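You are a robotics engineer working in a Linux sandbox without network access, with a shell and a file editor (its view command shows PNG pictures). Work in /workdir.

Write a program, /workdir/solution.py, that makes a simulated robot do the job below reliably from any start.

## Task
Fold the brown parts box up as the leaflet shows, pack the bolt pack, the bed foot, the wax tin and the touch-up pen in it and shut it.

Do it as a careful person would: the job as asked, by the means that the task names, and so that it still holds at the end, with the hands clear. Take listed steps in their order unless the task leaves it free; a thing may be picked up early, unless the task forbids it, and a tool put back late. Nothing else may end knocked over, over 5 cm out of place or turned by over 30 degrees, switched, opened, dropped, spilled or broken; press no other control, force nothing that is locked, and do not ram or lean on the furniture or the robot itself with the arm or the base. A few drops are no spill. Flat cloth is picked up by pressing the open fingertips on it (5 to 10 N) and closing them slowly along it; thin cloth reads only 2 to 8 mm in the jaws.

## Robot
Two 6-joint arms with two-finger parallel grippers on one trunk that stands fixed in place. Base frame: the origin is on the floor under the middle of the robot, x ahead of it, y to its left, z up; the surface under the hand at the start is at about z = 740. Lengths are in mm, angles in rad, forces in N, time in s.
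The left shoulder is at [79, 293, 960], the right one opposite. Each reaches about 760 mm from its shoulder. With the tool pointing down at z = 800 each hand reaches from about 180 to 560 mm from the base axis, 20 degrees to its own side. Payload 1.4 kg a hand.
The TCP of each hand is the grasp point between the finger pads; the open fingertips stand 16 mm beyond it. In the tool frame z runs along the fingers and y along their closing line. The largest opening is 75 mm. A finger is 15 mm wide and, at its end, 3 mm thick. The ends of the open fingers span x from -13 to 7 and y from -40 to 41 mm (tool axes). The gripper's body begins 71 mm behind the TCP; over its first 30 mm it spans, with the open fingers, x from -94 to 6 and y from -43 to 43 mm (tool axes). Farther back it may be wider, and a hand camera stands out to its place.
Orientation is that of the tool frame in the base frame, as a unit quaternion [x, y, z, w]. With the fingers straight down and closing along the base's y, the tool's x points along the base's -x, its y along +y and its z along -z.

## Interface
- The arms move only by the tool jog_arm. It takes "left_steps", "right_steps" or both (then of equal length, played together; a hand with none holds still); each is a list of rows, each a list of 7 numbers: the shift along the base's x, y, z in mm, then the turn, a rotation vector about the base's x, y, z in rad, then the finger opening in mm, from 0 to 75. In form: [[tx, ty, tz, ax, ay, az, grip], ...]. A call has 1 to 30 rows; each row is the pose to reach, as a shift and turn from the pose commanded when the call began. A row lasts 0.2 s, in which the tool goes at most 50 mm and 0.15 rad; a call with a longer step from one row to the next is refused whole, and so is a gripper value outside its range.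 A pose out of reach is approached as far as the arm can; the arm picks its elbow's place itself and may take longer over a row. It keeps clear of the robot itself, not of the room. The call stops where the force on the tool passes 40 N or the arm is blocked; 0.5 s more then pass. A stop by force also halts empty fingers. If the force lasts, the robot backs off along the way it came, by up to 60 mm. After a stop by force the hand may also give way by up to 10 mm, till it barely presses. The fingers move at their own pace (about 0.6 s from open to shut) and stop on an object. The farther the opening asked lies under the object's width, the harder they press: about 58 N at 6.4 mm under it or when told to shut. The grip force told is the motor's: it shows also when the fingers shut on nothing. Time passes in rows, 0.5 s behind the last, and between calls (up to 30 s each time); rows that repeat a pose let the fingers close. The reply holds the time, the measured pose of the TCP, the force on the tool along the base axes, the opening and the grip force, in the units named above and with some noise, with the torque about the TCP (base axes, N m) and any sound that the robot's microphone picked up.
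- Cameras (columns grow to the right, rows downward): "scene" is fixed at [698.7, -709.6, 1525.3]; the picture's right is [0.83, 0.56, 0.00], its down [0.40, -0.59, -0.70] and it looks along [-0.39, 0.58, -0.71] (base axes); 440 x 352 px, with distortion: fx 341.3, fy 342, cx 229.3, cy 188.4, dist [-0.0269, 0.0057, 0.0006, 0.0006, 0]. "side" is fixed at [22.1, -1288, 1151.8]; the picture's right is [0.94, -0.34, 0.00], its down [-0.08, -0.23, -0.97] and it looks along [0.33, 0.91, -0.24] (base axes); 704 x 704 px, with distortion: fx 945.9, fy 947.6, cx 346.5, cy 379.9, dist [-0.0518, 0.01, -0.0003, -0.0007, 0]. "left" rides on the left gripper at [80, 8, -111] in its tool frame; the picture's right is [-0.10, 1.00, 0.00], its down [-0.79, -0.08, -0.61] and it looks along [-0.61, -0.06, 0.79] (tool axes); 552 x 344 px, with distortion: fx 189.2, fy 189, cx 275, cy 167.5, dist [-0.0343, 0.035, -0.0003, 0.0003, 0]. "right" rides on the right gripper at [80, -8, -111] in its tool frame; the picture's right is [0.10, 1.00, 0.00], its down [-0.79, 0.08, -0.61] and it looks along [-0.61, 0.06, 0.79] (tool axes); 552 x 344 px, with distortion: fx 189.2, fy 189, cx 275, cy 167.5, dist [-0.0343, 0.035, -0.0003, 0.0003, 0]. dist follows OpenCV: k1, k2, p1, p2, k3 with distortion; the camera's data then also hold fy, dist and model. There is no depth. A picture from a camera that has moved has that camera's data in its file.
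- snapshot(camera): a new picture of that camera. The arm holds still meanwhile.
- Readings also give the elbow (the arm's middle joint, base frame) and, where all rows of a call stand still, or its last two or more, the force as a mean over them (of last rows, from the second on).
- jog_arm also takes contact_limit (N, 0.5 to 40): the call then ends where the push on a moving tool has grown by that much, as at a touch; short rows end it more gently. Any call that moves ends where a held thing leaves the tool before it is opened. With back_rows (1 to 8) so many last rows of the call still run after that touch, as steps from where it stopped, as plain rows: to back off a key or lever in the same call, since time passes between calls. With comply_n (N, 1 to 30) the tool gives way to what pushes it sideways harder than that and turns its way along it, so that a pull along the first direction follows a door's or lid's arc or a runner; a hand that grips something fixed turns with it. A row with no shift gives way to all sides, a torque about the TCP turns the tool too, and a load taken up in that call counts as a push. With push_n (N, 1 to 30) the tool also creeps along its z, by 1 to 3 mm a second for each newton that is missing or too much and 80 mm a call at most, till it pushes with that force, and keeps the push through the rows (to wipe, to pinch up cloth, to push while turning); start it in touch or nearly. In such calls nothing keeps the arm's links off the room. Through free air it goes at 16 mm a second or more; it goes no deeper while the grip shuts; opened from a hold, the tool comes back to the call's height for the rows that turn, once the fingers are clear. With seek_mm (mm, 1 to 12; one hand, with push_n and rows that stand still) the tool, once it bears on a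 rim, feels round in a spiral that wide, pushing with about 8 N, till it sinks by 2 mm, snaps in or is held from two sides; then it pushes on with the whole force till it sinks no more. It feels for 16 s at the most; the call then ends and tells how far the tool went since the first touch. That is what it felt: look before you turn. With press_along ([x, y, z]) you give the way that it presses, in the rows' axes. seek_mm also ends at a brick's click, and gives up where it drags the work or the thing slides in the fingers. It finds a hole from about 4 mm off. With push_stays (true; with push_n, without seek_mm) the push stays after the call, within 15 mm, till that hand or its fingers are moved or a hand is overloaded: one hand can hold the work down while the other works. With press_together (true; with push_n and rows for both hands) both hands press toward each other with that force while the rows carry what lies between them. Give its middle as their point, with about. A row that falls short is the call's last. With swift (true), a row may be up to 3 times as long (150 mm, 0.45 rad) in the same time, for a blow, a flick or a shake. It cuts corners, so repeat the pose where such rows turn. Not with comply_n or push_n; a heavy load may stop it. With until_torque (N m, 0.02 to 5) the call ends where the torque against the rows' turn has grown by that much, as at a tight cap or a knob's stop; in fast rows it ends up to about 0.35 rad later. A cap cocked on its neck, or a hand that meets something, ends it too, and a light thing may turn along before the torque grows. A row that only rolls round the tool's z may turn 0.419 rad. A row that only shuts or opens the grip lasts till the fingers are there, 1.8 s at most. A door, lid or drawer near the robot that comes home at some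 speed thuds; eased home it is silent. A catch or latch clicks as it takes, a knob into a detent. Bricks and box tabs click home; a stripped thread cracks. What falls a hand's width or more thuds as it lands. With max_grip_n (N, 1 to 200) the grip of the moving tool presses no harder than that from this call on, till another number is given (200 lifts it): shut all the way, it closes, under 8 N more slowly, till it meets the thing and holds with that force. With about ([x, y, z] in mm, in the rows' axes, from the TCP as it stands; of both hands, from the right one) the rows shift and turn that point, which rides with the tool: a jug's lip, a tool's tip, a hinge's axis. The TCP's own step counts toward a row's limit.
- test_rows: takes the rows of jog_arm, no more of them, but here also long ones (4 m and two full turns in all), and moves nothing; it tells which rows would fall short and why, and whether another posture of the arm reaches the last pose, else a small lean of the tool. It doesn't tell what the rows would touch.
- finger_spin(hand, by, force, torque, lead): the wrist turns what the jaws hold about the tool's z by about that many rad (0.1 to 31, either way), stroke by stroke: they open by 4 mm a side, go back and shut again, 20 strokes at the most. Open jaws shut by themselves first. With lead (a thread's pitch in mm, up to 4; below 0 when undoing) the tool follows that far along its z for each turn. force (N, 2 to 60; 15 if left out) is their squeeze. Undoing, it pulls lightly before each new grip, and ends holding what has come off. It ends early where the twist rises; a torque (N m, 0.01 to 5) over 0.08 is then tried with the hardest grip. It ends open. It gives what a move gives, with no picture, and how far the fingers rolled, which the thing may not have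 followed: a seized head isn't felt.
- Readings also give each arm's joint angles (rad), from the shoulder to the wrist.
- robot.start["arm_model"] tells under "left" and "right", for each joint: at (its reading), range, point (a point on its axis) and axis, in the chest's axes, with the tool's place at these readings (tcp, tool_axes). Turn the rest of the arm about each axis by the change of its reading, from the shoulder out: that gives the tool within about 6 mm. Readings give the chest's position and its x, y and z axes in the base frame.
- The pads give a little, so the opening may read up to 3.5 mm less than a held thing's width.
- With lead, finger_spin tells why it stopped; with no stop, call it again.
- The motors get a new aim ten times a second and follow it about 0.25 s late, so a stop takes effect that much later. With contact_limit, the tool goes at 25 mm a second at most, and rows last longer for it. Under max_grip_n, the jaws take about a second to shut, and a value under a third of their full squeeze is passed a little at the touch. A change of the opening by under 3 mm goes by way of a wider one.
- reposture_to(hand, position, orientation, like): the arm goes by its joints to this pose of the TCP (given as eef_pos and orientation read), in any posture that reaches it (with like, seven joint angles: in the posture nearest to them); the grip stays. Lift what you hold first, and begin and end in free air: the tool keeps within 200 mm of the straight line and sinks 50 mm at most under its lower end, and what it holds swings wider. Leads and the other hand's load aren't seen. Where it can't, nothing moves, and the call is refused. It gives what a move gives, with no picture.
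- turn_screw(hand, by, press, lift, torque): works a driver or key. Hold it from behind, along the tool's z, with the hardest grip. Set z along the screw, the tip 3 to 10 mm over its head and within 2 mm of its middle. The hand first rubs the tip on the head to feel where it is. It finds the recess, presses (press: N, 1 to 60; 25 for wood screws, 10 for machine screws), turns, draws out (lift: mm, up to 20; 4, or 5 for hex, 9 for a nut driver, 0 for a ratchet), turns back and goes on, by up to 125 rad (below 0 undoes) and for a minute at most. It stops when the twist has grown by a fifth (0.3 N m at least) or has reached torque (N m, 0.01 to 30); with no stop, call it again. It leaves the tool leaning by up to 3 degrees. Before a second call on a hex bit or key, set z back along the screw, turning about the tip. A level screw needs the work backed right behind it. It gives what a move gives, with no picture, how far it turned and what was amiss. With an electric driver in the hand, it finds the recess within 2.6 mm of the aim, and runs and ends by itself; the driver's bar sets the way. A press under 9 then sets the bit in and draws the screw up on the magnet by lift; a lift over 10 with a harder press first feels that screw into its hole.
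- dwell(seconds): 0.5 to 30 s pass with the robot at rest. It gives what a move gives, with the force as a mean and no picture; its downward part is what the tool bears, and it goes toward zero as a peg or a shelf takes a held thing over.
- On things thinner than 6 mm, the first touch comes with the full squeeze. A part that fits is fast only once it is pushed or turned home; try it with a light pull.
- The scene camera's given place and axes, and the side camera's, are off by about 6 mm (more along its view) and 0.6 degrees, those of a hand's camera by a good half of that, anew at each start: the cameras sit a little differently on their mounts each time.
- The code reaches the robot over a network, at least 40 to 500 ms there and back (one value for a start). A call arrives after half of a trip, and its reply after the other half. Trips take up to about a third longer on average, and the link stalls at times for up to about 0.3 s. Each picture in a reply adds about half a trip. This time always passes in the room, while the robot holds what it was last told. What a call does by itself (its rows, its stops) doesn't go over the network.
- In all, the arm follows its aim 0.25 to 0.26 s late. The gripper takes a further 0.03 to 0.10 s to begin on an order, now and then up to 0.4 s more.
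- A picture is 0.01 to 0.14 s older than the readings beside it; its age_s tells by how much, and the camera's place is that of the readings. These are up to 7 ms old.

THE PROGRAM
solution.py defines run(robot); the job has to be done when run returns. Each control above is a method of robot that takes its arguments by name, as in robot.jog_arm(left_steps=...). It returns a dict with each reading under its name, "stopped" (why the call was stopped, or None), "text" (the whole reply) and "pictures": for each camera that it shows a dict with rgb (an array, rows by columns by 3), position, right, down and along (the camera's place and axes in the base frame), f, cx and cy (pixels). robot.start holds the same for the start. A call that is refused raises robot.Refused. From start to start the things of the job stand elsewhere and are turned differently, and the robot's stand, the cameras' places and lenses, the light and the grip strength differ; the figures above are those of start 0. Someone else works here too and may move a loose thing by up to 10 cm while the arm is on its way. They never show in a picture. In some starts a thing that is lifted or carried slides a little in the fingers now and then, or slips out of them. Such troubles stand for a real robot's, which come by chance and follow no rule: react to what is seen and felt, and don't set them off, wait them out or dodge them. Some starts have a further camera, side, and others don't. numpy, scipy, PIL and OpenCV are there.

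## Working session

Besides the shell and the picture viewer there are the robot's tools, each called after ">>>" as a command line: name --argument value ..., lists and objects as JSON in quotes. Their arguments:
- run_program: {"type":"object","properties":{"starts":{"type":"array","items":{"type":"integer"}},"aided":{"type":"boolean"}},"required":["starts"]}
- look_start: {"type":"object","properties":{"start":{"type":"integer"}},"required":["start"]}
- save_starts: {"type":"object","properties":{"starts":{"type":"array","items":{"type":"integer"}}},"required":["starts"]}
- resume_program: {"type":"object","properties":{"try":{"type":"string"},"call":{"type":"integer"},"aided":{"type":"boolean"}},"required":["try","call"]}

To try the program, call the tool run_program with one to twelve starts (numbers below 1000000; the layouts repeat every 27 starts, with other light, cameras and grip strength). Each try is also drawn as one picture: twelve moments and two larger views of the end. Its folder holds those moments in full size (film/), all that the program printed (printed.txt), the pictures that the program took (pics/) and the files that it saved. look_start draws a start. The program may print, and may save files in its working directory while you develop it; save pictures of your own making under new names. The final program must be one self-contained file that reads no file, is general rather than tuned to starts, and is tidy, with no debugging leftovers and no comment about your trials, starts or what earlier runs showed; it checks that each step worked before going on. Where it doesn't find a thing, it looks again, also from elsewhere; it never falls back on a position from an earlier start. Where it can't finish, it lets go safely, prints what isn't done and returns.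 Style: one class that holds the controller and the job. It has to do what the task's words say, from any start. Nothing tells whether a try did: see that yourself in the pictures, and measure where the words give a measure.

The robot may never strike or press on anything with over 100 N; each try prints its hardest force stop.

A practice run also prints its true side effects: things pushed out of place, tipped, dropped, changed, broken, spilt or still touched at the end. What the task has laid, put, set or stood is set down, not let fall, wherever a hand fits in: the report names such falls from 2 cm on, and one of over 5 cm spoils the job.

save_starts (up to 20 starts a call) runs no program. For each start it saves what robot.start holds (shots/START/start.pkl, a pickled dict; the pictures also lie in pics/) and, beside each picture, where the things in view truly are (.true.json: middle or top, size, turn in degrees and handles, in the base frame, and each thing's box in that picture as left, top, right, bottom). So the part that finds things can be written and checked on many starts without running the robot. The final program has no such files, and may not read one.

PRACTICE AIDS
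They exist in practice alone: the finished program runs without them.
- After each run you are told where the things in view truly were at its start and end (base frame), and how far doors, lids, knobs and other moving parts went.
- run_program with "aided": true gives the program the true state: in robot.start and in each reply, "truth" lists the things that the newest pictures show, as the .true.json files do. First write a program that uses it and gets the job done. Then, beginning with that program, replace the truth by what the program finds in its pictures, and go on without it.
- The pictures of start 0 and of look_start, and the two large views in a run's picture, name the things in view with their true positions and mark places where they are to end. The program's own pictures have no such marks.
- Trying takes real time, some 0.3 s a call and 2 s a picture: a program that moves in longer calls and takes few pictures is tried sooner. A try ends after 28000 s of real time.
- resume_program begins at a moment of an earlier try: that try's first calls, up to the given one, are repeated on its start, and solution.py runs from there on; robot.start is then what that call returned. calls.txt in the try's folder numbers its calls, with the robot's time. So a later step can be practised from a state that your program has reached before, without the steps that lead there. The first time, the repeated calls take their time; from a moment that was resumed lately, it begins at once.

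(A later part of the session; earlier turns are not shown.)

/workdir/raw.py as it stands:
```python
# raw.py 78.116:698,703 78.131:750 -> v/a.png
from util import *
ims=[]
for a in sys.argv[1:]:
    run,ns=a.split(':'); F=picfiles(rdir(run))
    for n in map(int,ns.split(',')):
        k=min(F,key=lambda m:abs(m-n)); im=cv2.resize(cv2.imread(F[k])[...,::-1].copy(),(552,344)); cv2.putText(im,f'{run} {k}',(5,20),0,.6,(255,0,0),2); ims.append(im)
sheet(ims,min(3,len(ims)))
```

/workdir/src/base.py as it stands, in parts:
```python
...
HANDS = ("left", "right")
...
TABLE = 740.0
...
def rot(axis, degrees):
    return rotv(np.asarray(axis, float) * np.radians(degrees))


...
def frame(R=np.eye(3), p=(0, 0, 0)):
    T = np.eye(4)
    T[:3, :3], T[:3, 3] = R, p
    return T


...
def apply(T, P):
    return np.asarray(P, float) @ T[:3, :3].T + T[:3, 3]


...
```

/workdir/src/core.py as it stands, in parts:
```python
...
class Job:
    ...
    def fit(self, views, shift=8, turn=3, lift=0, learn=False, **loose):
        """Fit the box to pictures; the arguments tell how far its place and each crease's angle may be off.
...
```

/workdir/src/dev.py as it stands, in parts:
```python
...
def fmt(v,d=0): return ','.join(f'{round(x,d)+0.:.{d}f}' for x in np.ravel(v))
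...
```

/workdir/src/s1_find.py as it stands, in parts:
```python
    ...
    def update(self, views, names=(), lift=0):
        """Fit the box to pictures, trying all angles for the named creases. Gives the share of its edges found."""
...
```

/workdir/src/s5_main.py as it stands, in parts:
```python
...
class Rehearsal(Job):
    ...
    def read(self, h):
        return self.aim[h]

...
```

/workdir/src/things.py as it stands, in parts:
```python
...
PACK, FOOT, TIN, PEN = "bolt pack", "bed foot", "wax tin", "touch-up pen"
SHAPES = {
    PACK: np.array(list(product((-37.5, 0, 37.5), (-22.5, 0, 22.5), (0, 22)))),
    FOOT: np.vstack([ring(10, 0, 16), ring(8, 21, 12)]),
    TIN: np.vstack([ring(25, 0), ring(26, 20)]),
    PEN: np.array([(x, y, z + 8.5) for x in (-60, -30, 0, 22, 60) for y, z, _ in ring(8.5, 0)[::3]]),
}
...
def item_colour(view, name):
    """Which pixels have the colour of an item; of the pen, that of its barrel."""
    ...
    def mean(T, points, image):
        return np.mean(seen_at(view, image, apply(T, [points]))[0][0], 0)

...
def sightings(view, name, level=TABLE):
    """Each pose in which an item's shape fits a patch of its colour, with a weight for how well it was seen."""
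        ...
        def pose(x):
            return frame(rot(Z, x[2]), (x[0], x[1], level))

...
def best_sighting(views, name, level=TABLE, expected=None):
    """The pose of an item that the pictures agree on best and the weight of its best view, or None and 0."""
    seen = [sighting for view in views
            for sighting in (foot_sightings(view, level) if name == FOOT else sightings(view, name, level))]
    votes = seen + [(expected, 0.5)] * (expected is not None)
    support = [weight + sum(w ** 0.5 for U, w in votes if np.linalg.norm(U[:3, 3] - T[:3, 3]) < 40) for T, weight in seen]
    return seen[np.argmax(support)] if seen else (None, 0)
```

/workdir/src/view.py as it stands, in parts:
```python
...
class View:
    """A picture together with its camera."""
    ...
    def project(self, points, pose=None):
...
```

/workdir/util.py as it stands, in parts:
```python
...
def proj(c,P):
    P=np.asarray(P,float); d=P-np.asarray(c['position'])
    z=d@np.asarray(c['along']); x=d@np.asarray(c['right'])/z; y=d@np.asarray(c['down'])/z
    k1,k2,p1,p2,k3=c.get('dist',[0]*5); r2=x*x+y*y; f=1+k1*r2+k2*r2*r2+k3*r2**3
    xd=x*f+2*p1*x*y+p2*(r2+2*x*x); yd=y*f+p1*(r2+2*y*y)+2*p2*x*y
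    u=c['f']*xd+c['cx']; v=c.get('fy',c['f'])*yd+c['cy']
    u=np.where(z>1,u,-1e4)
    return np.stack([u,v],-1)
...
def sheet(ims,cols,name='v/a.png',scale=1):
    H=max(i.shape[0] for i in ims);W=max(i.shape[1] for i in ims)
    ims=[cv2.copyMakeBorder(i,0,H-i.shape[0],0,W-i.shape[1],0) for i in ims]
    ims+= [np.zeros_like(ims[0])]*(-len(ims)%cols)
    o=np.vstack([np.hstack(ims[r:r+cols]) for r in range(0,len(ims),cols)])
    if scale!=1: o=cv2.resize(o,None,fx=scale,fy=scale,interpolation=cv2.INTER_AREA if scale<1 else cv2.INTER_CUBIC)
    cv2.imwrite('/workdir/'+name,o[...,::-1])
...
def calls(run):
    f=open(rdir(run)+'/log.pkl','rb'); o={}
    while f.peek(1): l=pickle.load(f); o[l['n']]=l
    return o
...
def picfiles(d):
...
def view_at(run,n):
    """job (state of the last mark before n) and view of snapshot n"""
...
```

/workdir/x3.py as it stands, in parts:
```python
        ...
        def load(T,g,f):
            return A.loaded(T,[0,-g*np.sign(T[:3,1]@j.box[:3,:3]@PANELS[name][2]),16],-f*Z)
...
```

```bash
cd /workdir && for s in 135 137 140 142 148 139 146 158; do echo "##### $s"; awk '/== shutting/{f=1} f' runs/084_start$s/log.txt | grep -v "^con\|^stance" | cut -c1-170 | head -n 28; done
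```

```text
##### 135
== shutting the lid #0 M828 t=1354 real=1665 cpu=99
852 half r tip -44,-91,26 g 8.8/58 | dB 2,2,0,0 back=90 flap=86 lid=35 w+=88 w-=91
862 obs 0.88 box 396,-21,2 mv 1,-2,0 err 1,2,0,0 top=88(80) inner=92(99) lid=74(76)
868 down r tip 2,-80,63 g 0.0/45 | dB 2,2,0,1 be-=90 flap=127 inner=98 lid=80
874 pressed r tip -9,-159,102 g 0.0/44 | dB 4,-10,0,2 flap=89 lid=92
883 obs 0.92 box 398,-32,3 mv 2,-10,1 err 2,0,0,1 top=88(81) inner=92(98) back=90(87) lid=88(91) flap=74(88) be-=83(89) w-=83(91)
== END #0 M879 t=1470 real=1764 cpu=104
##### 137
== shutting the lid #0 M794 t=1301 real=1596 cpu=103
818 half r tip -46,-90,25 g 8.4/52 | dB 5,1,-1,0 back=90 flap=88 lid=33 w-=90
828 obs 0.67 box 393,-21,4 mv 1,-4,0 err 5,0,-1,0 top=88(79) inner=92(100) lid=72(76)
836 down r tip 2,-80,62 g 0.2/40 | dB 6,-1,-1,1 flap=132 lid=80 w+=88
842 pressed r tip -8,-158,101 g 0.2/40 | dB 9,-13,-1,2 flap=89 lid=92
851 obs 0.90 box 396,-32,6 mv 4,-11,1 err 6,-2,-1,0 top=88(79) inner=92(100) back=90(87) lid=88(90) flap=81(89) w-=82(90)
== END #0 M847 t=1420 real=1715 cpu=108
##### 140
== shutting the lid #0 M831 t=1360 real=1745 cpu=105
855 half r tip -45,-90,25 g 8.9/56 | dB 8,-1,0,0 back=90 flap=88 inner=99 lid=34 top=82 w-=90
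865 obs 0.73 box 392,-23,5 mv 1,-2,0 err 8,-3,0,0 top=88(82) lid=72(76)
871 down r tip 3,-80,61 g 0.2/43 | dB 9,-5,0,0 flap=135 inner=97 lid=79 s+=89 w+=88
877 pressed r tip -7,-158,103 g 0.2/42 | dB 11,-14,0,1 flap=89 lid=92
886 obs 0.89 box 395,-35,6 mv 4,-11,1 err 8,-3,0,0 back=89(87) lid=89(91) flap=78(89) w-=83(90)
== END #0 M882 t=1476 real=1847 cpu=110
##### 142
== shutting the lid #0 M833 t=1420 real=1731 cpu=103
857 half r tip -45,-90,26 g 8.8/52 | dB 0,3,-1,-1 back=90 flap=88 lid=33 w+=88 w-=81
867 obs 0.74 box 424,-22,5 mv 3,0,0 err -2,0,-1,0 top=88(80) inner=92(99) lid=75(76)
873 down r tip 1,-80,64 g 0.3/40 | dB -1,1,-1,1 flap=124 inner=98 lid=79 s+=89 w-=87
879 pressed r tip -8,-159,102 g 0.3/40 | dB -1,-5,-1,2 flap=89 lid=92
888 obs 0.86 box 425,-27,7 mv 0,-5,2 err -1,0,-1,0 top=88(81) back=91(90) lid=88(92) w-=79(88)
== END #0 M884 t=1538 real=1832 cpu=108
##### 148
== shutting the lid #0 M870 t=1776 real=2009 cpu=107
887 obs 0.63 box 393,-58,9 mv 1,-37,5 err 10,-20,-1,1 top=88(81) w+=94(88)
shutting the lid: the box is no longer where it was
891 obs 0.85 box 394,-74,10 mv 1,-17,1 err 9,-4,-1,0 top=88(81) back=32 lid=0(4) flap=92(85)
== shutting the lid #1 M882 t=1803 real=2040 cpu=110
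899 obs 0.91 box 396,-88,12 mv 2,-14,2 err 10,-3,-1,0 top=88(81)
shutting the lid: the box is no longer where it was
903 obs 0.89 box 396,-90,11 mv 0,-2,0 err 10,-1,-1,0 top=88(81) back=28(24) lid=1(4)
== shutting the lid #2 M894 t=1817 real=2058 cpu=113
921 half r tip -43,-89,24 g 8.9/51 | dB 10,0,-1,-1 back=90 flap=85 lid=32 top=81 w+=87 w-=90
931 obs 0.80 box 399,-90,10 mv 3,0,-1 err 8,-1,-1,0 top=88(81) inner=92(98) lid=75(76) w-=82(90)
939 down r tip 1,-80,60 g 0.1/40 | dB 8,-1,-1,0 be+=90 flap=127 inner=97 lid=79
945 pressed r tip -6,-157,104 g 0.1/39 | dB 8,-9,-1,1 flap=89 lid=92
953 obs 0.88 box 399,-97,12 mv 0,-8,1 err 8,-1,-1,0 top=88(82) back=89(87) lid=90(91)
== END #2 M949 t=1945 real=2176 cpu=116
##### 139
== shutting the lid #0 M821 t=1348 real=1705 cpu=115
845 half r tip -45,-90,25 g 8.7/56 | dB -3,2,0,0 back=90 flap=85 lid=34 w+=88 w-=90
855 obs 0.84 box 394,-21,4 mv -1,0,0 err -2,0,0,0 top=88(80) inner=92(99) lid=75(77)
861 down r tip 6,-88,67 g 0.0/43 | dB 0,8,0,3 be+=90 flap=82 inner=98 lid=77
867 pressed r tip -9,-159,101 g 0.0/43 | dB 5,-34,0,6 flap=11 lid=88
875 obs 0.90 box 400,-52,11 mv 7,-31,6 err -2,-4,0,0 top=88(81) inner=92(98) back=54(53) lid=54(56) flap=82(34)
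== shutting the lid #1 M871 t=1457 real=1801 cpu=120
891 half r tip -46,-92,24 g 8.6/56 | dB -2,-3,0,0 back=63 be-=92 flap=34 lid=61
901 obs 0.50 box 400,-52,11 mv 0,0,0 err 20,-85,0,6 top=88(81) back=88(64) lid=74(60)
908 down r tip 5,-82,73 g 0.0/43 | dB 20,-84,0,6 be+=96 be-=97 inner=96 top=83 w-=88
914 pressed r tip -7,-158,105 g 0.0/43 | dB 38,-137,0,10 back=54 be+=87 be-=89 lid=58
922 obs 0.31 box 400,-52,11 mv 0,0,0 err 38,-137,0,10 back=90(54) lid=90(56) flap=82(34)
928 obs 0.37 box 400,-52,11 mv 0,0,0 err 38,-137,0,10 back=90(54) lid=90(56) flap=82(34)
928 obs 0.93 box 441,-189,21 mv 1,-4,3 err -3,0,0,0 back=63(54) lid=43(56) flap=67(34)
928 obs 0.41 box 400,-52,11 mv 0,0,0 err 38,-137,0,10 back=54(54) lid=54(56) flap=82(34)
928 obs 0.93 box 442,-190,21 mv -3,5,3 err -3,1,0,0 back=64(54) lid=42(56) flap=69(34)
928 obs 0.28 box 400,-52,11 mv 0,0,0 err 38,-137,0,10 back=35(54) lid=15(56) flap=82(34)
928 obs 0.84 box 441,-189,21 mv -9,6,-5 err -2,0,0,0 back=91(54) lid=2(56) flap=82(34)
928 obs 0.29 box 400,-52,11 mv 0,0,0 err 38,-137,0,10 back=35(54) lid=45(56) flap=82(34)
928 obs 0.92 box 442,-189,21 mv -3,1,-5 err -3,0,0,0 back=64(54) lid=42(56) flap=69(34)
928 obs 0.37 box 400,-52,11 mv 0,0,0 err 38,-137,0,10 back=60(54) lid=50(56) flap=82(34)
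928 obs 0.92 box 442,-190,21 mv -3,5,3 err -3,1,0,0 back=64(54) lid=42(56) flap=69(34)
== shutting the lid #2 M924 t=1566 real=1916 cpu=141
942 half r tip -44,-96,26 g 8.6/56 | dB -1,-7,0,0 back=63 be-=95 lid=61
952 obs 0.47 box 441,-189,21 mv 0,0,0 err 27,-84,0,1 back=88(64) lid=74(60)
shutting the lid: the right hand cannot reach far enough
958 obs 0.41 box 441,-189,21 mv 0,0,0 err 27,-84,0,1 back=88(53) lid=74(56) flap=67(34)
965 obs 0.47 box 441,-189,21 mv 0,0,0 err 27,-84,0,1 back=88(45) lid=74(48) flap=67(34)
##### 146
== shutting the lid #0 M772 t=1427 real=1735 cpu=108
798 half r tip -45,-91,25 g 8.5/59 | dB -5,0,0,-1 back=90 flap=86 lid=36 w-=90
808 obs 0.73 box 392,-21,2 mv 1,0,0 err -4,-1,0,0 top=88(79) inner=92(100) lid=77(80) flap=87(72) w-=83(90)
814 down r tip 6,-86,65 g 0.0/44 | dB -3,8,0,3 flap=66 lid=82 s+=89 w+=88
820 pressed r tip -8,-159,104 g 0.0/45 | dB 2,-24,0,5 flap=11 lid=88
829 obs 0.82 box 398,-44,7 mv 7,-24,5 err -4,-1,0,0 top=88(80) back=20(54) lid=93(56) flap=87(34) be-=95(89)
== shutting the lid #1 M825 t=1553 real=1841 cpu=113
842 half r tip -45,-91,26 g 8.6/58 | dB -3,-1,0,0 back=65 be-=94 flap=34 lid=59
852 obs 0.50 box 398,-44,7 mv 0,0,0 err 18,-84,0,7 top=88(80) inner=92(99) back=88(67) lid=74(58) be+=87(99)
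858 down r tip 3,-82,70 g 0.2/45 | dB 18,-84,0,7 be+=100 be-=99 inner=98 top=82 w-=88
864 pressed r tip -7,-158,106 g 0.2/44 | dB 35,-141,0,12 back=52 be+=87 be-=90
872 obs 0.39 box 398,-44,7 mv 0,0,0 err 35,-141,0,12 top=88(82) back=90(52) lid=90(56) flap=87(34)
878 obs 0.36 box 398,-44,7 mv 0,0,0 err 35,-141,0,12 top=88(82) back=90(52) lid=90(56) flap=87(34)
878 obs 0.92 box 438,-184,20 mv 3,-4,-3 err -4,-1,0,0 top=88(82) back=54(52) lid=54(56) flap=86(34)
878 obs 0.40 box 398,-44,7 mv 0,0,0 err 35,-141,0,12 top=88(82) back=20(52) lid=93(56) flap=87(34)
878 obs 0.85 box 439,-185,20 mv -6,5,0 err -5,0,-1,0 top=88(82) back=20(52) lid=93(56) flap=87(34) be-=96(90)
878 obs 0.37 box 398,-44,7 mv 0,0,0 err 35,-141,0,12 top=88(82) back=35(52) lid=15(56) flap=87(34)
878 obs 0.84 box 437,-184,20 mv -8,6,-3 err -3,-2,0,0 top=88(82) back=91(52) lid=3(56) flap=101(34) w+=94(87)
878 obs 0.38 box 398,-44,7 mv 0,0,0 err 35,-141,0,12 top=88(82) back=35(52) lid=45(56) flap=87(34)
878 obs 0.92 box 438,-185,20 mv -7,5,-7 err -5,-1,0,0 top=88(82) back=55(52) lid=53(56) flap=88(34)
878 obs 0.47 box 398,-44,7 mv 0,0,0 err 35,-141,0,12 top=88(82) back=60(52) lid=50(56) flap=87(34)
878 obs 0.92 box 438,-184,20 mv -2,1,1 err -5,-1,0,0 top=88(82) back=55(52) lid=53(56) flap=88(34)
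== shutting the lid #2 M874 t=1665 real=1954 cpu=131
892 half r tip -46,-97,26 g 8.7/58 | dB -2,-8,0,-1 back=65
902 obs 0.48 box 438,-184,20 mv 0,0,0 err 26,-83,0,2 top=88(82) back=88(67) lid=74(58) be+=88(102) w+=92(86) be-=95(102)
shutting the lid: the right hand cannot reach far enough
908 obs 0.47 box 438,-184,20 mv 0,0,0 err 26,-84,0,2 top=88(82) back=88(54) lid=74(56) flap=86(35) w+=92(86)
915 obs 0.45 box 438,-184,20 mv 0,0,0 err 26,-83,0,3 top=88(82) back=88(47) lid=74(49) flap=86(35) w+=92(86)
##### 158
== shutting the lid #0 M886 t=1513 real=1848 cpu=131
911 half r tip -45,-90,27 g 8.7/54 | dB 1,3,0,0 back=90 flap=86 lid=35 w+=87
921 obs 0.64 box 392,-24,3 mv 0,-1,0 err 2,1,0,0 top=88(81) inner=92(98) lid=74(77) w-=83(91)
928 down r tip 5,-89,69 g 0.0/40 | dB 4,7,0,2 flap=82 lid=77 w+=88
934 pressed r tip -9,-161,102 g 0.0/40 | dB 12,-40,0,3 flap=11 lid=88
943 obs 0.49 box 392,-24,3 mv 0,0,0 err 12,-40,0,3 top=88(81) back=90(86) lid=90(81) flap=84(33) be-=96(89) w-=83(91)
949 obs 0.50 box 392,-24,3 mv 0,0,0 err 12,-40,0,3 top=88(81) back=90(86) lid=90(81) flap=84(33) w-=83(91)
949 obs 0.89 box 403,-66,6 mv -7,-1,-1 err 1,2,-1,0 top=88(81) back=89(86) lid=79(81) flap=71(33) w-=81(91)
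949 obs 0.37 box 392,-24,3 mv 0,0,0 err 12,-40,0,3 top=88(81) back=38(86) lid=2(81) flap=83(33)
949 obs 0.50 box 410,-75,7 mv 0,0,0 err -6,11,0,-1 top=88(81) back=38(86) lid=2(81) flap=83(33)
949 obs 0.32 box 392,-24,3 mv 0,0,0 err 12,-40,0,3 top=88(81) back=35(86) lid=15(81) flap=84(33) w-=83(91)
949 obs 0.46 box 435,-80,63 mv 0,0,0 err -31,16,0,-57 top=88(81) back=35(86) lid=15(81) flap=84(33) w-=83(91)
949 obs 0.49 box 392,-24,3 mv 0,0,0 err 12,-40,0,3 top=88(81) back=35(86) lid=45(81) flap=84(33) w-=83(91)
949 obs 0.33 box 440,-70,63 mv 0,0,0 err -36,6,0,-57 top=88(81) back=35(86) lid=45(81) flap=84(33) w-=83(91)
949 obs 0.50 box 392,-24,3 mv 0,0,0 err 12,-40,0,3 top=88(81) back=60(86) lid=50(81) flap=84(33) w-=83(91)
949 obs 0.63 box 408,-68,95 mv -37,7,32 err -4,4,0,-89 top=88(81) back=91(86) lid=78(81) flap=85(33) w-=85(91)
== shutting the lid #1 M945 t=1636 real=1968 cpu=154
956 obs 0.82 box 402,-67,6 mv 0,-1,0 err 2,3,-1,0 top=88(81) lid=78(84) flap=59(34) w-=81(91)
962 down r tip 0,-78,66 g 0.0/41 | dB 1,16,-1,0 flap=49 lid=85
968 pressed r tip -8,-159,105 g 0.0/41 | dB 2,9,-1,0 flap=9 lid=88
976 obs 0.84 box 402,-62,6 mv 0,5,0 err 2,4,-1,0 top=88(81) back=90(90) lid=85(86) flap=47(31) w-=82(91)
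== END #1 M972 t=1738 real=2051 cpu=157
```

```bash
cd /workdir
cat src/things.py | sed -n 60,170p; python3 raw.py 84.161:749,772,789,807
```

```text
def ring(radius, height, corner=0):
    """Points round a circle, or round a square with rounded corners."""
    ways = np.array([(cosd(a), sind(a)) for a in np.arange(7.5, 360, 15)])
    return np.c_[radius * ways + corner * np.sign(ways), np.full(len(ways), height)]


PACK, FOOT, TIN, PEN = "bolt pack", "bed foot", "wax tin", "touch-up pen"
SHAPES = {
    PACK: np.array(list(product((-37.5, 0, 37.5), (-22.5, 0, 22.5), (0, 22)))),
    FOOT: np.vstack([ring(10, 0, 16), ring(8, 21, 12)]),
    TIN: np.vstack([ring(25, 0), ring(26, 20)]),
    PEN: np.array([(x, y, z + 8.5) for x in (-60, -30, 0, 22, 60) for y, z, _ in ring(8.5, 0)[::3]]),
}
SYMMETRY = {PEN: 180, PACK: 180, FOOT: 90, TIN: 30}
LAYOUT = {PACK: (48, 0, 90), FOOT: (-46, -33, 0), TIN: (-46, 36, 0), PEN: (3, 0, 90)}
SLACK = {PEN: 30, PACK: 30, FOOT: 6, TIN: 2}
BREADTH = {PEN: 17, PACK: 45, FOOT: 52, TIN: 52}


def item_balls(name, T):
    points = SHAPES[name][::1 if name == PACK else 3]
    return np.c_[apply(T, points), np.full(len(points), 4)]


def item_colour(view, name):
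    """Which pixels have the colour of an item; of the pen, that of its barrel."""
    red, green, blue = np.moveaxis(view.log - view.white, 2, 0)
    red, blue = red - green, blue - green
    if name == PACK:
        return blue - red > 0.35
    if name == TIN:
        return (red < -0.1) & (red + blue < -0.3)
    return red > 0.5


def foot_sightings(view, level):
    """Each pose at which a light felt pad shows on a dark brown block, with a weight for how well it was seen."""
    def mean(T, points, image):
        return np.mean(seen_at(view, image, apply(T, [points]))[0][0], 0)

    def outline(T):
        hull = cv2.convexHull(np.float32(view.project(apply(T, SHAPES[FOOT]))))[:, 0]
        rim = np.linspace(hull, np.roll(hull, 1, 0), 7) - hull.mean(0)
        inside, outside = (view.sample(view.traits[..., 1], hull.mean(0) + scale * rim) for scale in (0.91, 1.09))
        return np.average(np.minimum(outside - inside, 0.4).mean(0), weights=np.linalg.norm(rim[0] - rim[-1], axis=1) + 0.01)
    grid = table_grid(2.5, level + 22 - TABLE)[60:, 40:-40]
    felt = view.log @ np.float32([0, 1.6, -0.6])
    plan, seen = seen_at(view, felt, grid)
    radius = 2.5 * np.hypot(*np.mgrid[-8:9, -8:9])
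    contrast = (cv2.erode(plan * seen, np.uint8(radius < 6))
                - cv2.dilate(cv2.erode(plan, np.uint8(radius < 3)), np.uint8(abs(radius - 18) < 1.2)))
    for spot in grid[(contrast > 0.17) & (contrast == cv2.dilate(contrast, np.ones((15, 15), np.uint8)))]:
        T = max((frame(p=spot + (x, y, -22)) for x, y in product(range(-4, 5), repeat=2)),
                key=lambda T: mean(T, ring(10, 22), felt) - mean(T, ring(16, 21), felt))
        red, green, blue = mean(T, ring(19, 21), view.log) - view.white
        if red - green < 0.1 or green > -0.4:
            continue
        ray = spot - view.pose[:3, 3]
        scales = np.linspace(-0.08, 0.08, 11) if np.linalg.norm(ray) < 280 else [0]
        T = max((shifted(T, scale * ray) @ frame(rot(Z, turn)) for turn in range(0, 90, 3) for scale in scales), key=outline)
        if outline(T) > 0.08:
            in_sight = seen_at(view, view.hidden, apply(T, [SHAPES[FOOT]]))[1].mean()
            yield shifted(T, (level - T[2, 3]) * Z), in_sight ** 4 * view.focal[0] / np.linalg.norm(ray)


def sightings(view, name, level=TABLE):
    """Each pose in which an item's shape fits a patch of its colour, with a weight for how well it was seen."""
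    mask = cv2.morphologyEx((item_colour(view, name) & (view.hidden == 0)).astype(np.uint8), cv2.MORPH_CLOSE,
                            np.ones((3, 3), np.uint8))
    covered = cv2.dilate(view.hidden, np.ones((5, 5), np.uint8))
    shape, ways = SHAPES[name][SHAPES[name][:, 0] < 40], ring(1, 0)[:, :2]
    for patch in cv2.findContours(mask, cv2.RETR_EXTERNAL, cv2.CHAIN_APPROX_NONE)[0]:
        hull = cv2.convexHull(patch)[:, 0].astype(float)
        if len(patch) < 16:
            continue
        outline = view.on_level(hull, level + 10)
        middle = (outline.min(0) + outline.max(0)) / 2
        pixel = np.linalg.norm(middle - view.pose[:3, 3]) / view.focal[0]
        if not (35 < np.linalg.norm(np.ptp(outline, axis=0)) < 220 and 150 < middle[0] < 930 and abs(middle[1]) < 750):
            continue
        extremes = hull[(hull @ ways.T).argmax(0)]
        free = view.shows(extremes, 2) & (view.sample(covered, extremes[None])[0] == 0)

        def pose(x):
            return frame(rot(Z, x[2]), (x[0], x[1], level))

        def misfit(x):
            off = (view.project(apply(pose(x), shape)) @ ways.T).max(0) - (extremes * ways).sum(1) + x[3]
            return np.r_[np.where(free, off, np.minimum(off, 0)), 1.5 * x[3]]
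        fit = min((least_squares(misfit, [*middle[:2], yaw, 0], max_nfev=12) for yaw in (0, 60, 120)),
                  key=lambda fit: fit.cost)
        T = pose(fit.x)

        def light(points):
            return seen_at(view, view.log[..., 0], apply(T, [points]))[0][0]
        if name == PEN and light([(42, 0, 9)]) > light([(-80, 0, 9)]):
            T = T @ about((-19, 0, 0), Z, 180)
        error = np.sqrt(2 * fit.cost / max(free.sum(), 1)) / (0.8 + 1.6 / pixel)
        if error < 1 and free.mean() > 0.5:
            yield T, (1.2 - error) * free.mean() ** 4 / pixel


def best_sighting(views, name, level=TABLE, expected=None):
    """The pose of an item that the pictures agree on best and the weight of its best view, or None and 0."""
    seen = [sighting for view in views
            for sighting in (foot_sightings(view, level) if name == FOOT else sightings(view, name, level))]
    votes = seen + [(expected, 0.5)] * (expected is not None)
    support = [weight + sum(w ** 0.5 for U, w in votes if np.linalg.norm(U[:3, 3] - T[:3, 3]) < 40) for T, weight in seen]
    return seen[np.argmax(support)] if seen else (None, 0)
```

View /workdir/v/a.png

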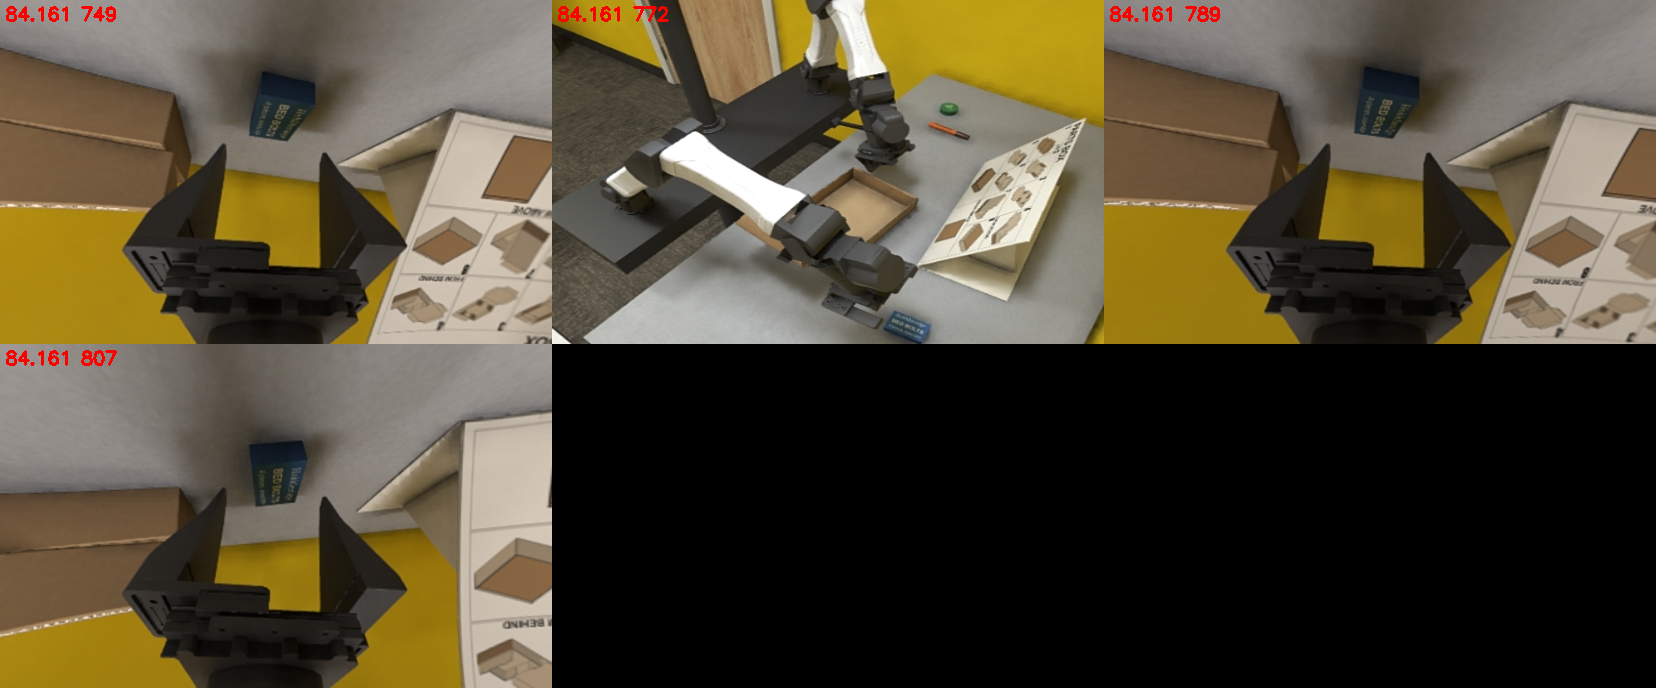

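```bash
cd /workdir && cat > t41.py <<'E'
from util import *
import util
src=open('src/things.py').read()
src=src[src.index('def sightings'):src.index('def best_sighting')].replace("        if error < 1 and","        print('fit',fit.x,'err',error,'free',free.mean(),'pixel',pixel)\n        if error < 1 and").replace("        if not (35 <","        print(len(patch),np.ptp(outline,axis=0),middle)\n        if not (35 <")
exec(src)
ims=[]
for n in (749,789,807):
    j,v=view_at('84.161',n); print(n,v.pose[:3,3],v.white); list(sightings(v,PACK))
    im=v.rgb.astype(np.uint8).copy(); im[item_colour(v,PACK)]=(0,255,255); im[v.hidden>0]//=2
    for u in v.project(apply(frame(rot(Z,8),(659,-207,740)),SHAPES[PACK])): cv2.circle(im,tuple(u.round().astype(int).tolist()),1,(255,0,0),-1)
    ims.append(im[20:200,180:380])
sheet(ims,3,scale=2.5)
E
python3 t41.py
```

```text
749 [ 503.96 -260.62  854.81] [4.96 4.92 4.88]
284 [110.15  54.82   0.  ] [ 663.95 -204.1   750.  ]
fit [ 654.75 -205.15    1.11   -4.07] err 1.210628015660168 free 1.0 pixel 1.0540918384126892
789 [ 505.37 -253.15  857.2 ] [4.96 4.92 4.88]
17 [18.49  6.77  0.  ] [ 704.17 -182.76  750.  ]
308 [109.87  53.15   0.  ] [ 663.86 -204.06  750.  ]
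fit [ 654.91 -204.83    2.65   -4.1 ] err 1.2498784104719252 free 1.0 pixel 1.0440305653638877
807 [ 503.02 -249.45  856.7 ] [4.96 4.92 4.88]
18 [21.23  5.63  0.  ] [ 705.6  -205.73  750.  ]
226 [75.09 57.79  0.  ] [ 648.03 -204.29  750.  ]
fit [ 647.84 -201.73   22.15   -8.49] err 2.131270461156379 free 1.0 pixel 0.9810795461458609
```

View /workdir/v/a.png

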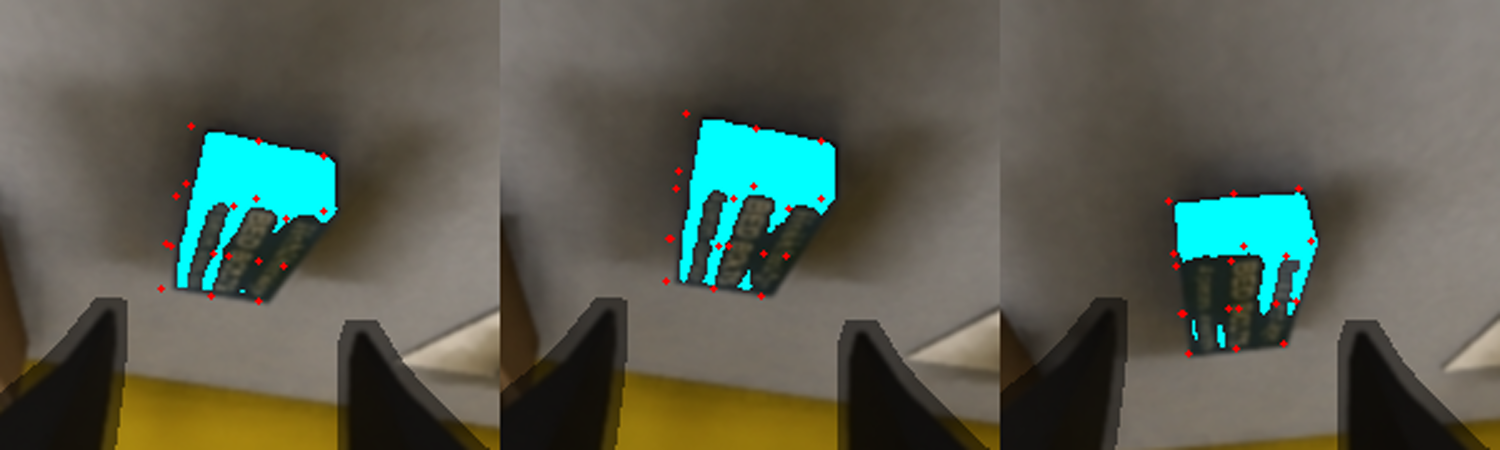

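```bash
cd /workdir && cat > t42.py <<'E'
# all hand pictures with an item within 330 mm: detection rate and errors
import os; os.environ['OMP_NUM_THREADS']=os.environ['OPENBLAS_NUM_THREADS']='1'
from util import *
f='v/closeviews.pkl'
if not os.path.exists(f):
    out=[]
    for d in sorted(glob.glob('runs/08[0-24]_*')+glob.glob('runs/078_*')):
        run=f'{int(d[5:8])}.{d.split("start")[1]}'
        try: C=calls(run); picfiles(d)
        except Exception as e: continue
        for n,c in C.items():
            if c['name']!='snapshot' or c['kw']['camera'] not in HANDS: continue
            if (n-1 in C and C[n-1]['name']=='snapshot') or (n+1 in C and C[n+1]['name']=='snapshot' and not (run=='84.161' and n>740)) or n<32: continue
            pic=json.load(open(picfiles(d)[n][:-4]+'.json'))
            for t in c['r'].get('truth') or []:
                if t['name'] in SHAPES and np.linalg.norm(np.array(t['centre'])-pic['position'])<260:
                    u=proj(pic,t['centre'])
                    if abs(u[0]-276)<45 and 30<u[1]<200:
                        try: j,v=view_at(run,n)
                        except Exception as e: continue
                        v.rgb=v.rgb.astype(np.uint8); del v.log,v.traits
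                        out.append((run,n,t['name'],t['centre'],t['yaw'],v.__dict__))
    pickle.dump(out,open(f,'wb'))
D=pickle.load(open(f,'rb'))
def mk(x):
    v=View(dict(rgb=x['rgb'],right=X,down=Y,along=Z,position=X,f=1,cx=0,cy=0)); v.__dict__.update({k:w for k,w in x.items() if k!='rgb'}); return v
if __name__=='__main__':
  for name in SHAPES:
    E=[];W=[]
    for run,n,nm,c,yaw,x in D:
        if nm!=name: continue
        v=mk(x); T,w=best_sighting([v],name,TABLE)
        if T is None: print('  miss',name,run,n); continue
        e=[*(np.array(c[:2])-T[:2,3]),0 if name==TIN else (np.degrees(np.arctan2(T[1,0],T[0,0]))-yaw+45)%90-45]; E.append(e); W.append(w*np.linalg.norm(v.pose[:3,3]-c)/v.focal[0])
        if np.hypot(*e[:2])>9 or abs(e[2])>7: print('  far',name,run,n,fmt(e))
    print(name,len(E),np.sqrt(np.mean(np.square(E),0)),np.sort(W)[:6])
E
time python3 t42.py; sed -n 1,50p src/view.py
```

```text
  far bolt pack 78.115 749 -9,-1,1
  miss bolt pack 78.115 776
  miss bolt pack 78.116 710
  far bolt pack 78.123 835 -8,9,-1
  miss bolt pack 78.123 1012
  far bolt pack 80.11 40 -8,6,0
  miss bolt pack 80.11 48
  far bolt pack 80.7 40 -17,6,-1
  miss bolt pack 80.7 48
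  far bolt pack 80.8 78 9,4,0
  miss bolt pack 80.8 93
  miss bolt pack 82.35 54
  miss bolt pack 82.35 70
  miss bolt pack 82.8 40
  miss bolt pack 82.8 52
  miss bolt pack 82.8 90
  miss bolt pack 84.135 868
  miss bolt pack 84.139 908
  far bolt pack 84.140 40 11,1,0
  far bolt pack 84.140 708 11,2,0
  miss bolt pack 84.140 871
  far bolt pack 84.142 702 -20,9,0
  miss bolt pack 84.146 858
  far bolt pack 84.148 40 14,3,-1
  far bolt pack 84.148 743 11,3,0
  miss bolt pack 84.161 749
  miss bolt pack 84.161 767
  miss bolt pack 84.161 789
  miss bolt pack 84.161 807
  miss bolt pack 84.161 825
  miss bolt pack 84.161 843
  miss bolt pack 84.161 861
  miss bolt pack 84.161 879
bolt pack 41 [7.44 3.77 1.01] [0.28 0.36 0.43 0.45 0.68 0.68]
  far bed foot 78.115 812 -5,-1,-9
  miss bed foot 80.1 46
  miss bed foot 80.10 46
  miss bed foot 82.10 42
  miss bed foot 82.10 54
  miss bed foot 82.10 71
  far bed foot 84.137 807 12,5,2
  far bed foot 84.140 844 -7,-11,-37
  miss bed foot 84.145 713
  far bed foot 84.148 781 12,3,-3
  miss bed foot 84.158 934
bed foot 36 [5.35 3.13 6.99] [0.34 0.39 0.97 1.01 1.01 1.02]
  far wax tin 78.118 778 6,-7,0
  miss wax tin 78.123 1012
  far wax tin 78.131 748 -8,5,0
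  miss wax tin 80.23 48
  miss wax tin 80.8 135
  miss wax tin 82.23 43
  far wax tin 82.77 36 -17,-7,0
  miss wax tin 82.77 42
  far wax tin 82.77 50 -16,-1,0
  miss wax tin 82.77 58
  far wax tin 82.77 66 -11,-3,0
  miss wax tin 82.77 72
  miss wax tin 82.8 118
  miss wax tin 84.137 836
  far wax tin 84.158 776 -18,-1,0
  miss wax tin 84.158 786
  far wax tin 84.158 794 -13,-2,0
  miss wax tin 84.158 802
  far wax tin 84.158 810 -11,0,0
wax tin 41 [6.74 3.44 0.  ] [0.07 0.08 0.33 0.86 0.87 0.88]
  miss touch-up pen 78.109 891
  miss touch-up pen 78.120 871
  far touch-up pen 78.123 70 -12,3,0
  far touch-up pen 78.123 947 -12,2,-1
  miss touch-up pen 78.123 1012
  far touch-up pen 78.127 805 28,-29,1
  miss touch-up pen 78.127 863
  miss touch-up pen 84.135 868
  far touch-up pen 84.139 908 8,-40,1
  far touch-up pen 84.139 914 10,-37,1
  miss touch-up pen 84.142 873
  far touch-up pen 84.146 858 4,-39,0
  far touch-up pen 84.146 864 7,-37,0
  miss touch-up pen 84.148 939
touch-up pen 39 [ 6.81 13.38  0.49] [0.09 0.09 0.1  0.31 0.4  0.51]


def nudged(T, step):
    """T moved in its own frame by a turn (degrees) and a shift (mm)."""
    return T @ frame(rotv(np.radians(step[:3])), step[3:6])


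def along_line(corners, step):
    """Points spread over a chain of edges, and the direction of the edge at each."""
    points, ways = [], []
    for a, b in zip(corners, corners[1:]):
        count = int(round(np.linalg.norm(b - a) / step))
        points += [a + (b - a) * (i + 0.5) / count for i in range(count)]
        ways += [unit(b - a)] * count
    return np.reshape(points, (-1, 3)), np.reshape(ways, (-1, 3))


class View:
    """A picture together with its camera."""

    def __init__(self, picture):
        self.rgb = cv2.GaussianBlur(np.asarray(picture["rgb"], np.float32), (0, 0), 0.7)
        self.log = np.log(self.rgb + 6)
        warmth = self.log[..., 0] - self.log[..., 2]
        self.traits = np.dstack([np.clip(np.minimum(warmth, 2 - warmth), 0, 0.8), self.log.mean(2)])
        self.hidden = np.zeros(warmth.shape, np.uint8)
        self.camera = self.tool = self.flaws = self.white = None
        axes = np.array([picture["right"], picture["down"], picture["along"]]).T
        self.pose = frame(Rot.from_matrix(axes).as_matrix(), picture["position"])
        self.focal = np.array([picture["f"], picture.get("fy", picture["f"])])
        self.centre = np.array([picture["cx"], picture["cy"]])
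        self.dist = np.array(picture.get("dist", [0] * 5), float)

    def project(self, points, pose=None):
        p = apply(inv(self.pose if pose is None else pose), points)
        depth = np.maximum(p[..., 2], 1e-3)
        x, y = np.clip(p[..., 0] / depth, -5, 5), np.clip(p[..., 1] / depth, -5, 5)
        k1, k2, p1, p2, k3 = self.dist
        r = x * x + y * y
        radial = 1 + r * (k1 + r * (k2 + r * k3))
        return self.centre + self.focal * np.stack([x * radial + 2 * p1 * x * y + p2 * (r + 2 * x * x),
                                                    y * radial + p1 * (r + 2 * y * y) + 2 * p2 * x * y], -1)

    def rays(self, pixels):
        flat = (np.reshape(pixels, (-1, 1, 2)) - self.centre) / self.focal
        flat = cv2.undistortPoints(flat, np.eye(3), self.dist)[:, 0]
        return np.c_[flat, np.ones(len(flat))] @ self.pose[:3, :3].T

    def on_level(self, pixels, z):
        """Where the rays of these pixels meet a level plane."""
real	0m27.174s
user	0m25.484s
sys	0m0.953s
```

```bash
cd /workdir && python3 - <<'E'
from util import *
D=pickle.load(open('v/closeviews.pkl','rb')); out=[]; CC={}
for d in D:
    run,n=d[:2]
    if run not in CC: CC={run:calls(run)}
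    C=CC[run]; r=[C[k]['r'] for k in range(n-40,n) if k in C and C[k]['name']!='snapshot'][-1]
    if r[d[5]['camera']+'_opening']>73: out.append(d)
pickle.dump(out,open('v/closeviews.pkl','wb')); print(len(out))
j,v=view_at('84.161',807)
L=v.log-v.white
for r in range(100,166,6): print(r,' '.join(f'{L[r,c,1]-L[r,c,0]:5.2f}/{L[r,c,2]-L[r,c,0]:5.2f}' for c in range(246,312,6)))
E
python3 t42.py
```

```text
141
100 -0.04/-0.11  0.10/ 0.21  0.14/ 0.31  0.23/ 0.48  0.28/ 0.57  0.33/ 0.66  0.34/ 0.63  0.29/ 0.63  0.35/ 0.68  0.33/ 0.66 -0.03/-0.11
106 -0.03/-0.12  0.36/ 0.70  0.35/ 0.70  0.37/ 0.69  0.37/ 0.71  0.38/ 0.70  0.39/ 0.67  0.39/ 0.71  0.35/ 0.68  0.37/ 0.73 -0.05/-0.11
112 -0.05/-0.13  0.35/ 0.65  0.37/ 0.70  0.37/ 0.68  0.36/ 0.65  0.31/ 0.64  0.35/ 0.64  0.34/ 0.65  0.34/ 0.66  0.36/ 0.69  0.06/ 0.13
118 -0.04/-0.15  0.35/ 0.62  0.37/ 0.70  0.34/ 0.64  0.39/ 0.66  0.39/ 0.63  0.38/ 0.63  0.34/ 0.55  0.38/ 0.63  0.38/ 0.67  0.20/ 0.37
124 -0.03/-0.14  0.21/ 0.28  0.27/ 0.26  0.30/ 0.26  0.30/ 0.26  0.11/-0.08  0.08/-0.06  0.34/ 0.46  0.19/ 0.31  0.20/ 0.36 -0.00/-0.06
130 -0.04/-0.15  0.11/ 0.10  0.20/ 0.00  0.15/-0.02  0.27/ 0.18 -0.02/-0.40  0.04/-0.17  0.32/ 0.46  0.15/ 0.19  0.35/ 0.62 -0.06/-0.17
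136 -0.05/-0.15  0.02/-0.07  0.18/-0.03  0.17/-0.05  0.27/ 0.11  0.01/-0.41  0.15/ 0.02  0.32/ 0.49  0.13/ 0.17  0.24/ 0.40 -0.04/-0.17
142 -0.05/-0.16 -0.00/-0.08  0.22/ 0.08  0.20/ 0.04  0.22/ 0.02 -0.02/-0.41  0.21/ 0.15  0.24/ 0.32  0.19/ 0.26  0.03/-0.01 -0.04/-0.14
148 -0.07/-0.24 -0.04/-0.17  0.27/ 0.30  0.16/ 0.08  0.25/ 0.16  0.04/-0.31  0.27/ 0.25  0.13/ 0.05  0.21/ 0.18 -0.04/-0.15 -0.03/-0.11
154 -0.08/-0.27 -0.06/-0.26  0.29/ 0.36  0.11/ 0.03  0.28/ 0.32  0.03/-0.16  0.26/ 0.22  0.04/-0.17  0.17/ 0.10 -0.01/-0.04 -0.02/-0.07
160 -0.05/-0.18 -0.04/-0.16  0.21/ 0.25  0.09/ 0.06  0.11/ 0.11  0.04/ 0.01  0.01/-0.03  0.00/-0.04 -0.02/-0.06 -0.02/-0.05 -0.02/-0.05
  miss bolt pack 78.115 776
  far bolt pack 78.123 835 -8,9,-1
  far bolt pack 80.11 40 -8,6,0
  far bolt pack 80.7 40 -17,6,-1
  far bolt pack 84.140 40 11,1,0
  far bolt pack 84.140 708 11,2,0
  far bolt pack 84.142 702 -20,9,0
  far bolt pack 84.148 40 14,3,-1
  far bolt pack 84.148 743 11,3,0
  miss bolt pack 84.161 749
  miss bolt pack 84.161 767
  miss bolt pack 84.161 789
  miss bolt pack 84.161 807
  miss bolt pack 84.161 825
  miss bolt pack 84.161 843
  miss bolt pack 84.161 861
  miss bolt pack 84.161 879
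bolt pack 31 [7.5  3.98 0.46] [0.68 0.68 0.69 0.72 0.72 0.73]
  far bed foot 78.115 812 -5,-1,-9
  far bed foot 84.148 781 12,3,-3
bed foot 30 [5.07 2.5  3.46] [0.97 1.01 1.01 1.02 1.03 1.04]
  far wax tin 78.118 778 6,-7,0
  far wax tin 82.77 36 -17,-7,0
  far wax tin 82.77 50 -16,-1,0
  far wax tin 82.77 66 -11,-3,0
  far wax tin 84.158 776 -18,-1,0
  far wax tin 84.158 794 -13,-2,0
  far wax tin 84.158 810 -11,0,0
wax tin 36 [6.95 3.53 0.  ] [0.86 0.87 0.88 0.9  0.9  0.95]
  far touch-up pen 78.123 70 -12,3,0
  far touch-up pen 78.123 947 -12,2,-1
  far touch-up pen 78.127 805 28,-29,1
touch-up pen 35 [6.72 5.73 0.47] [0.1  0.51 0.65 0.71 0.93 0.96]
```

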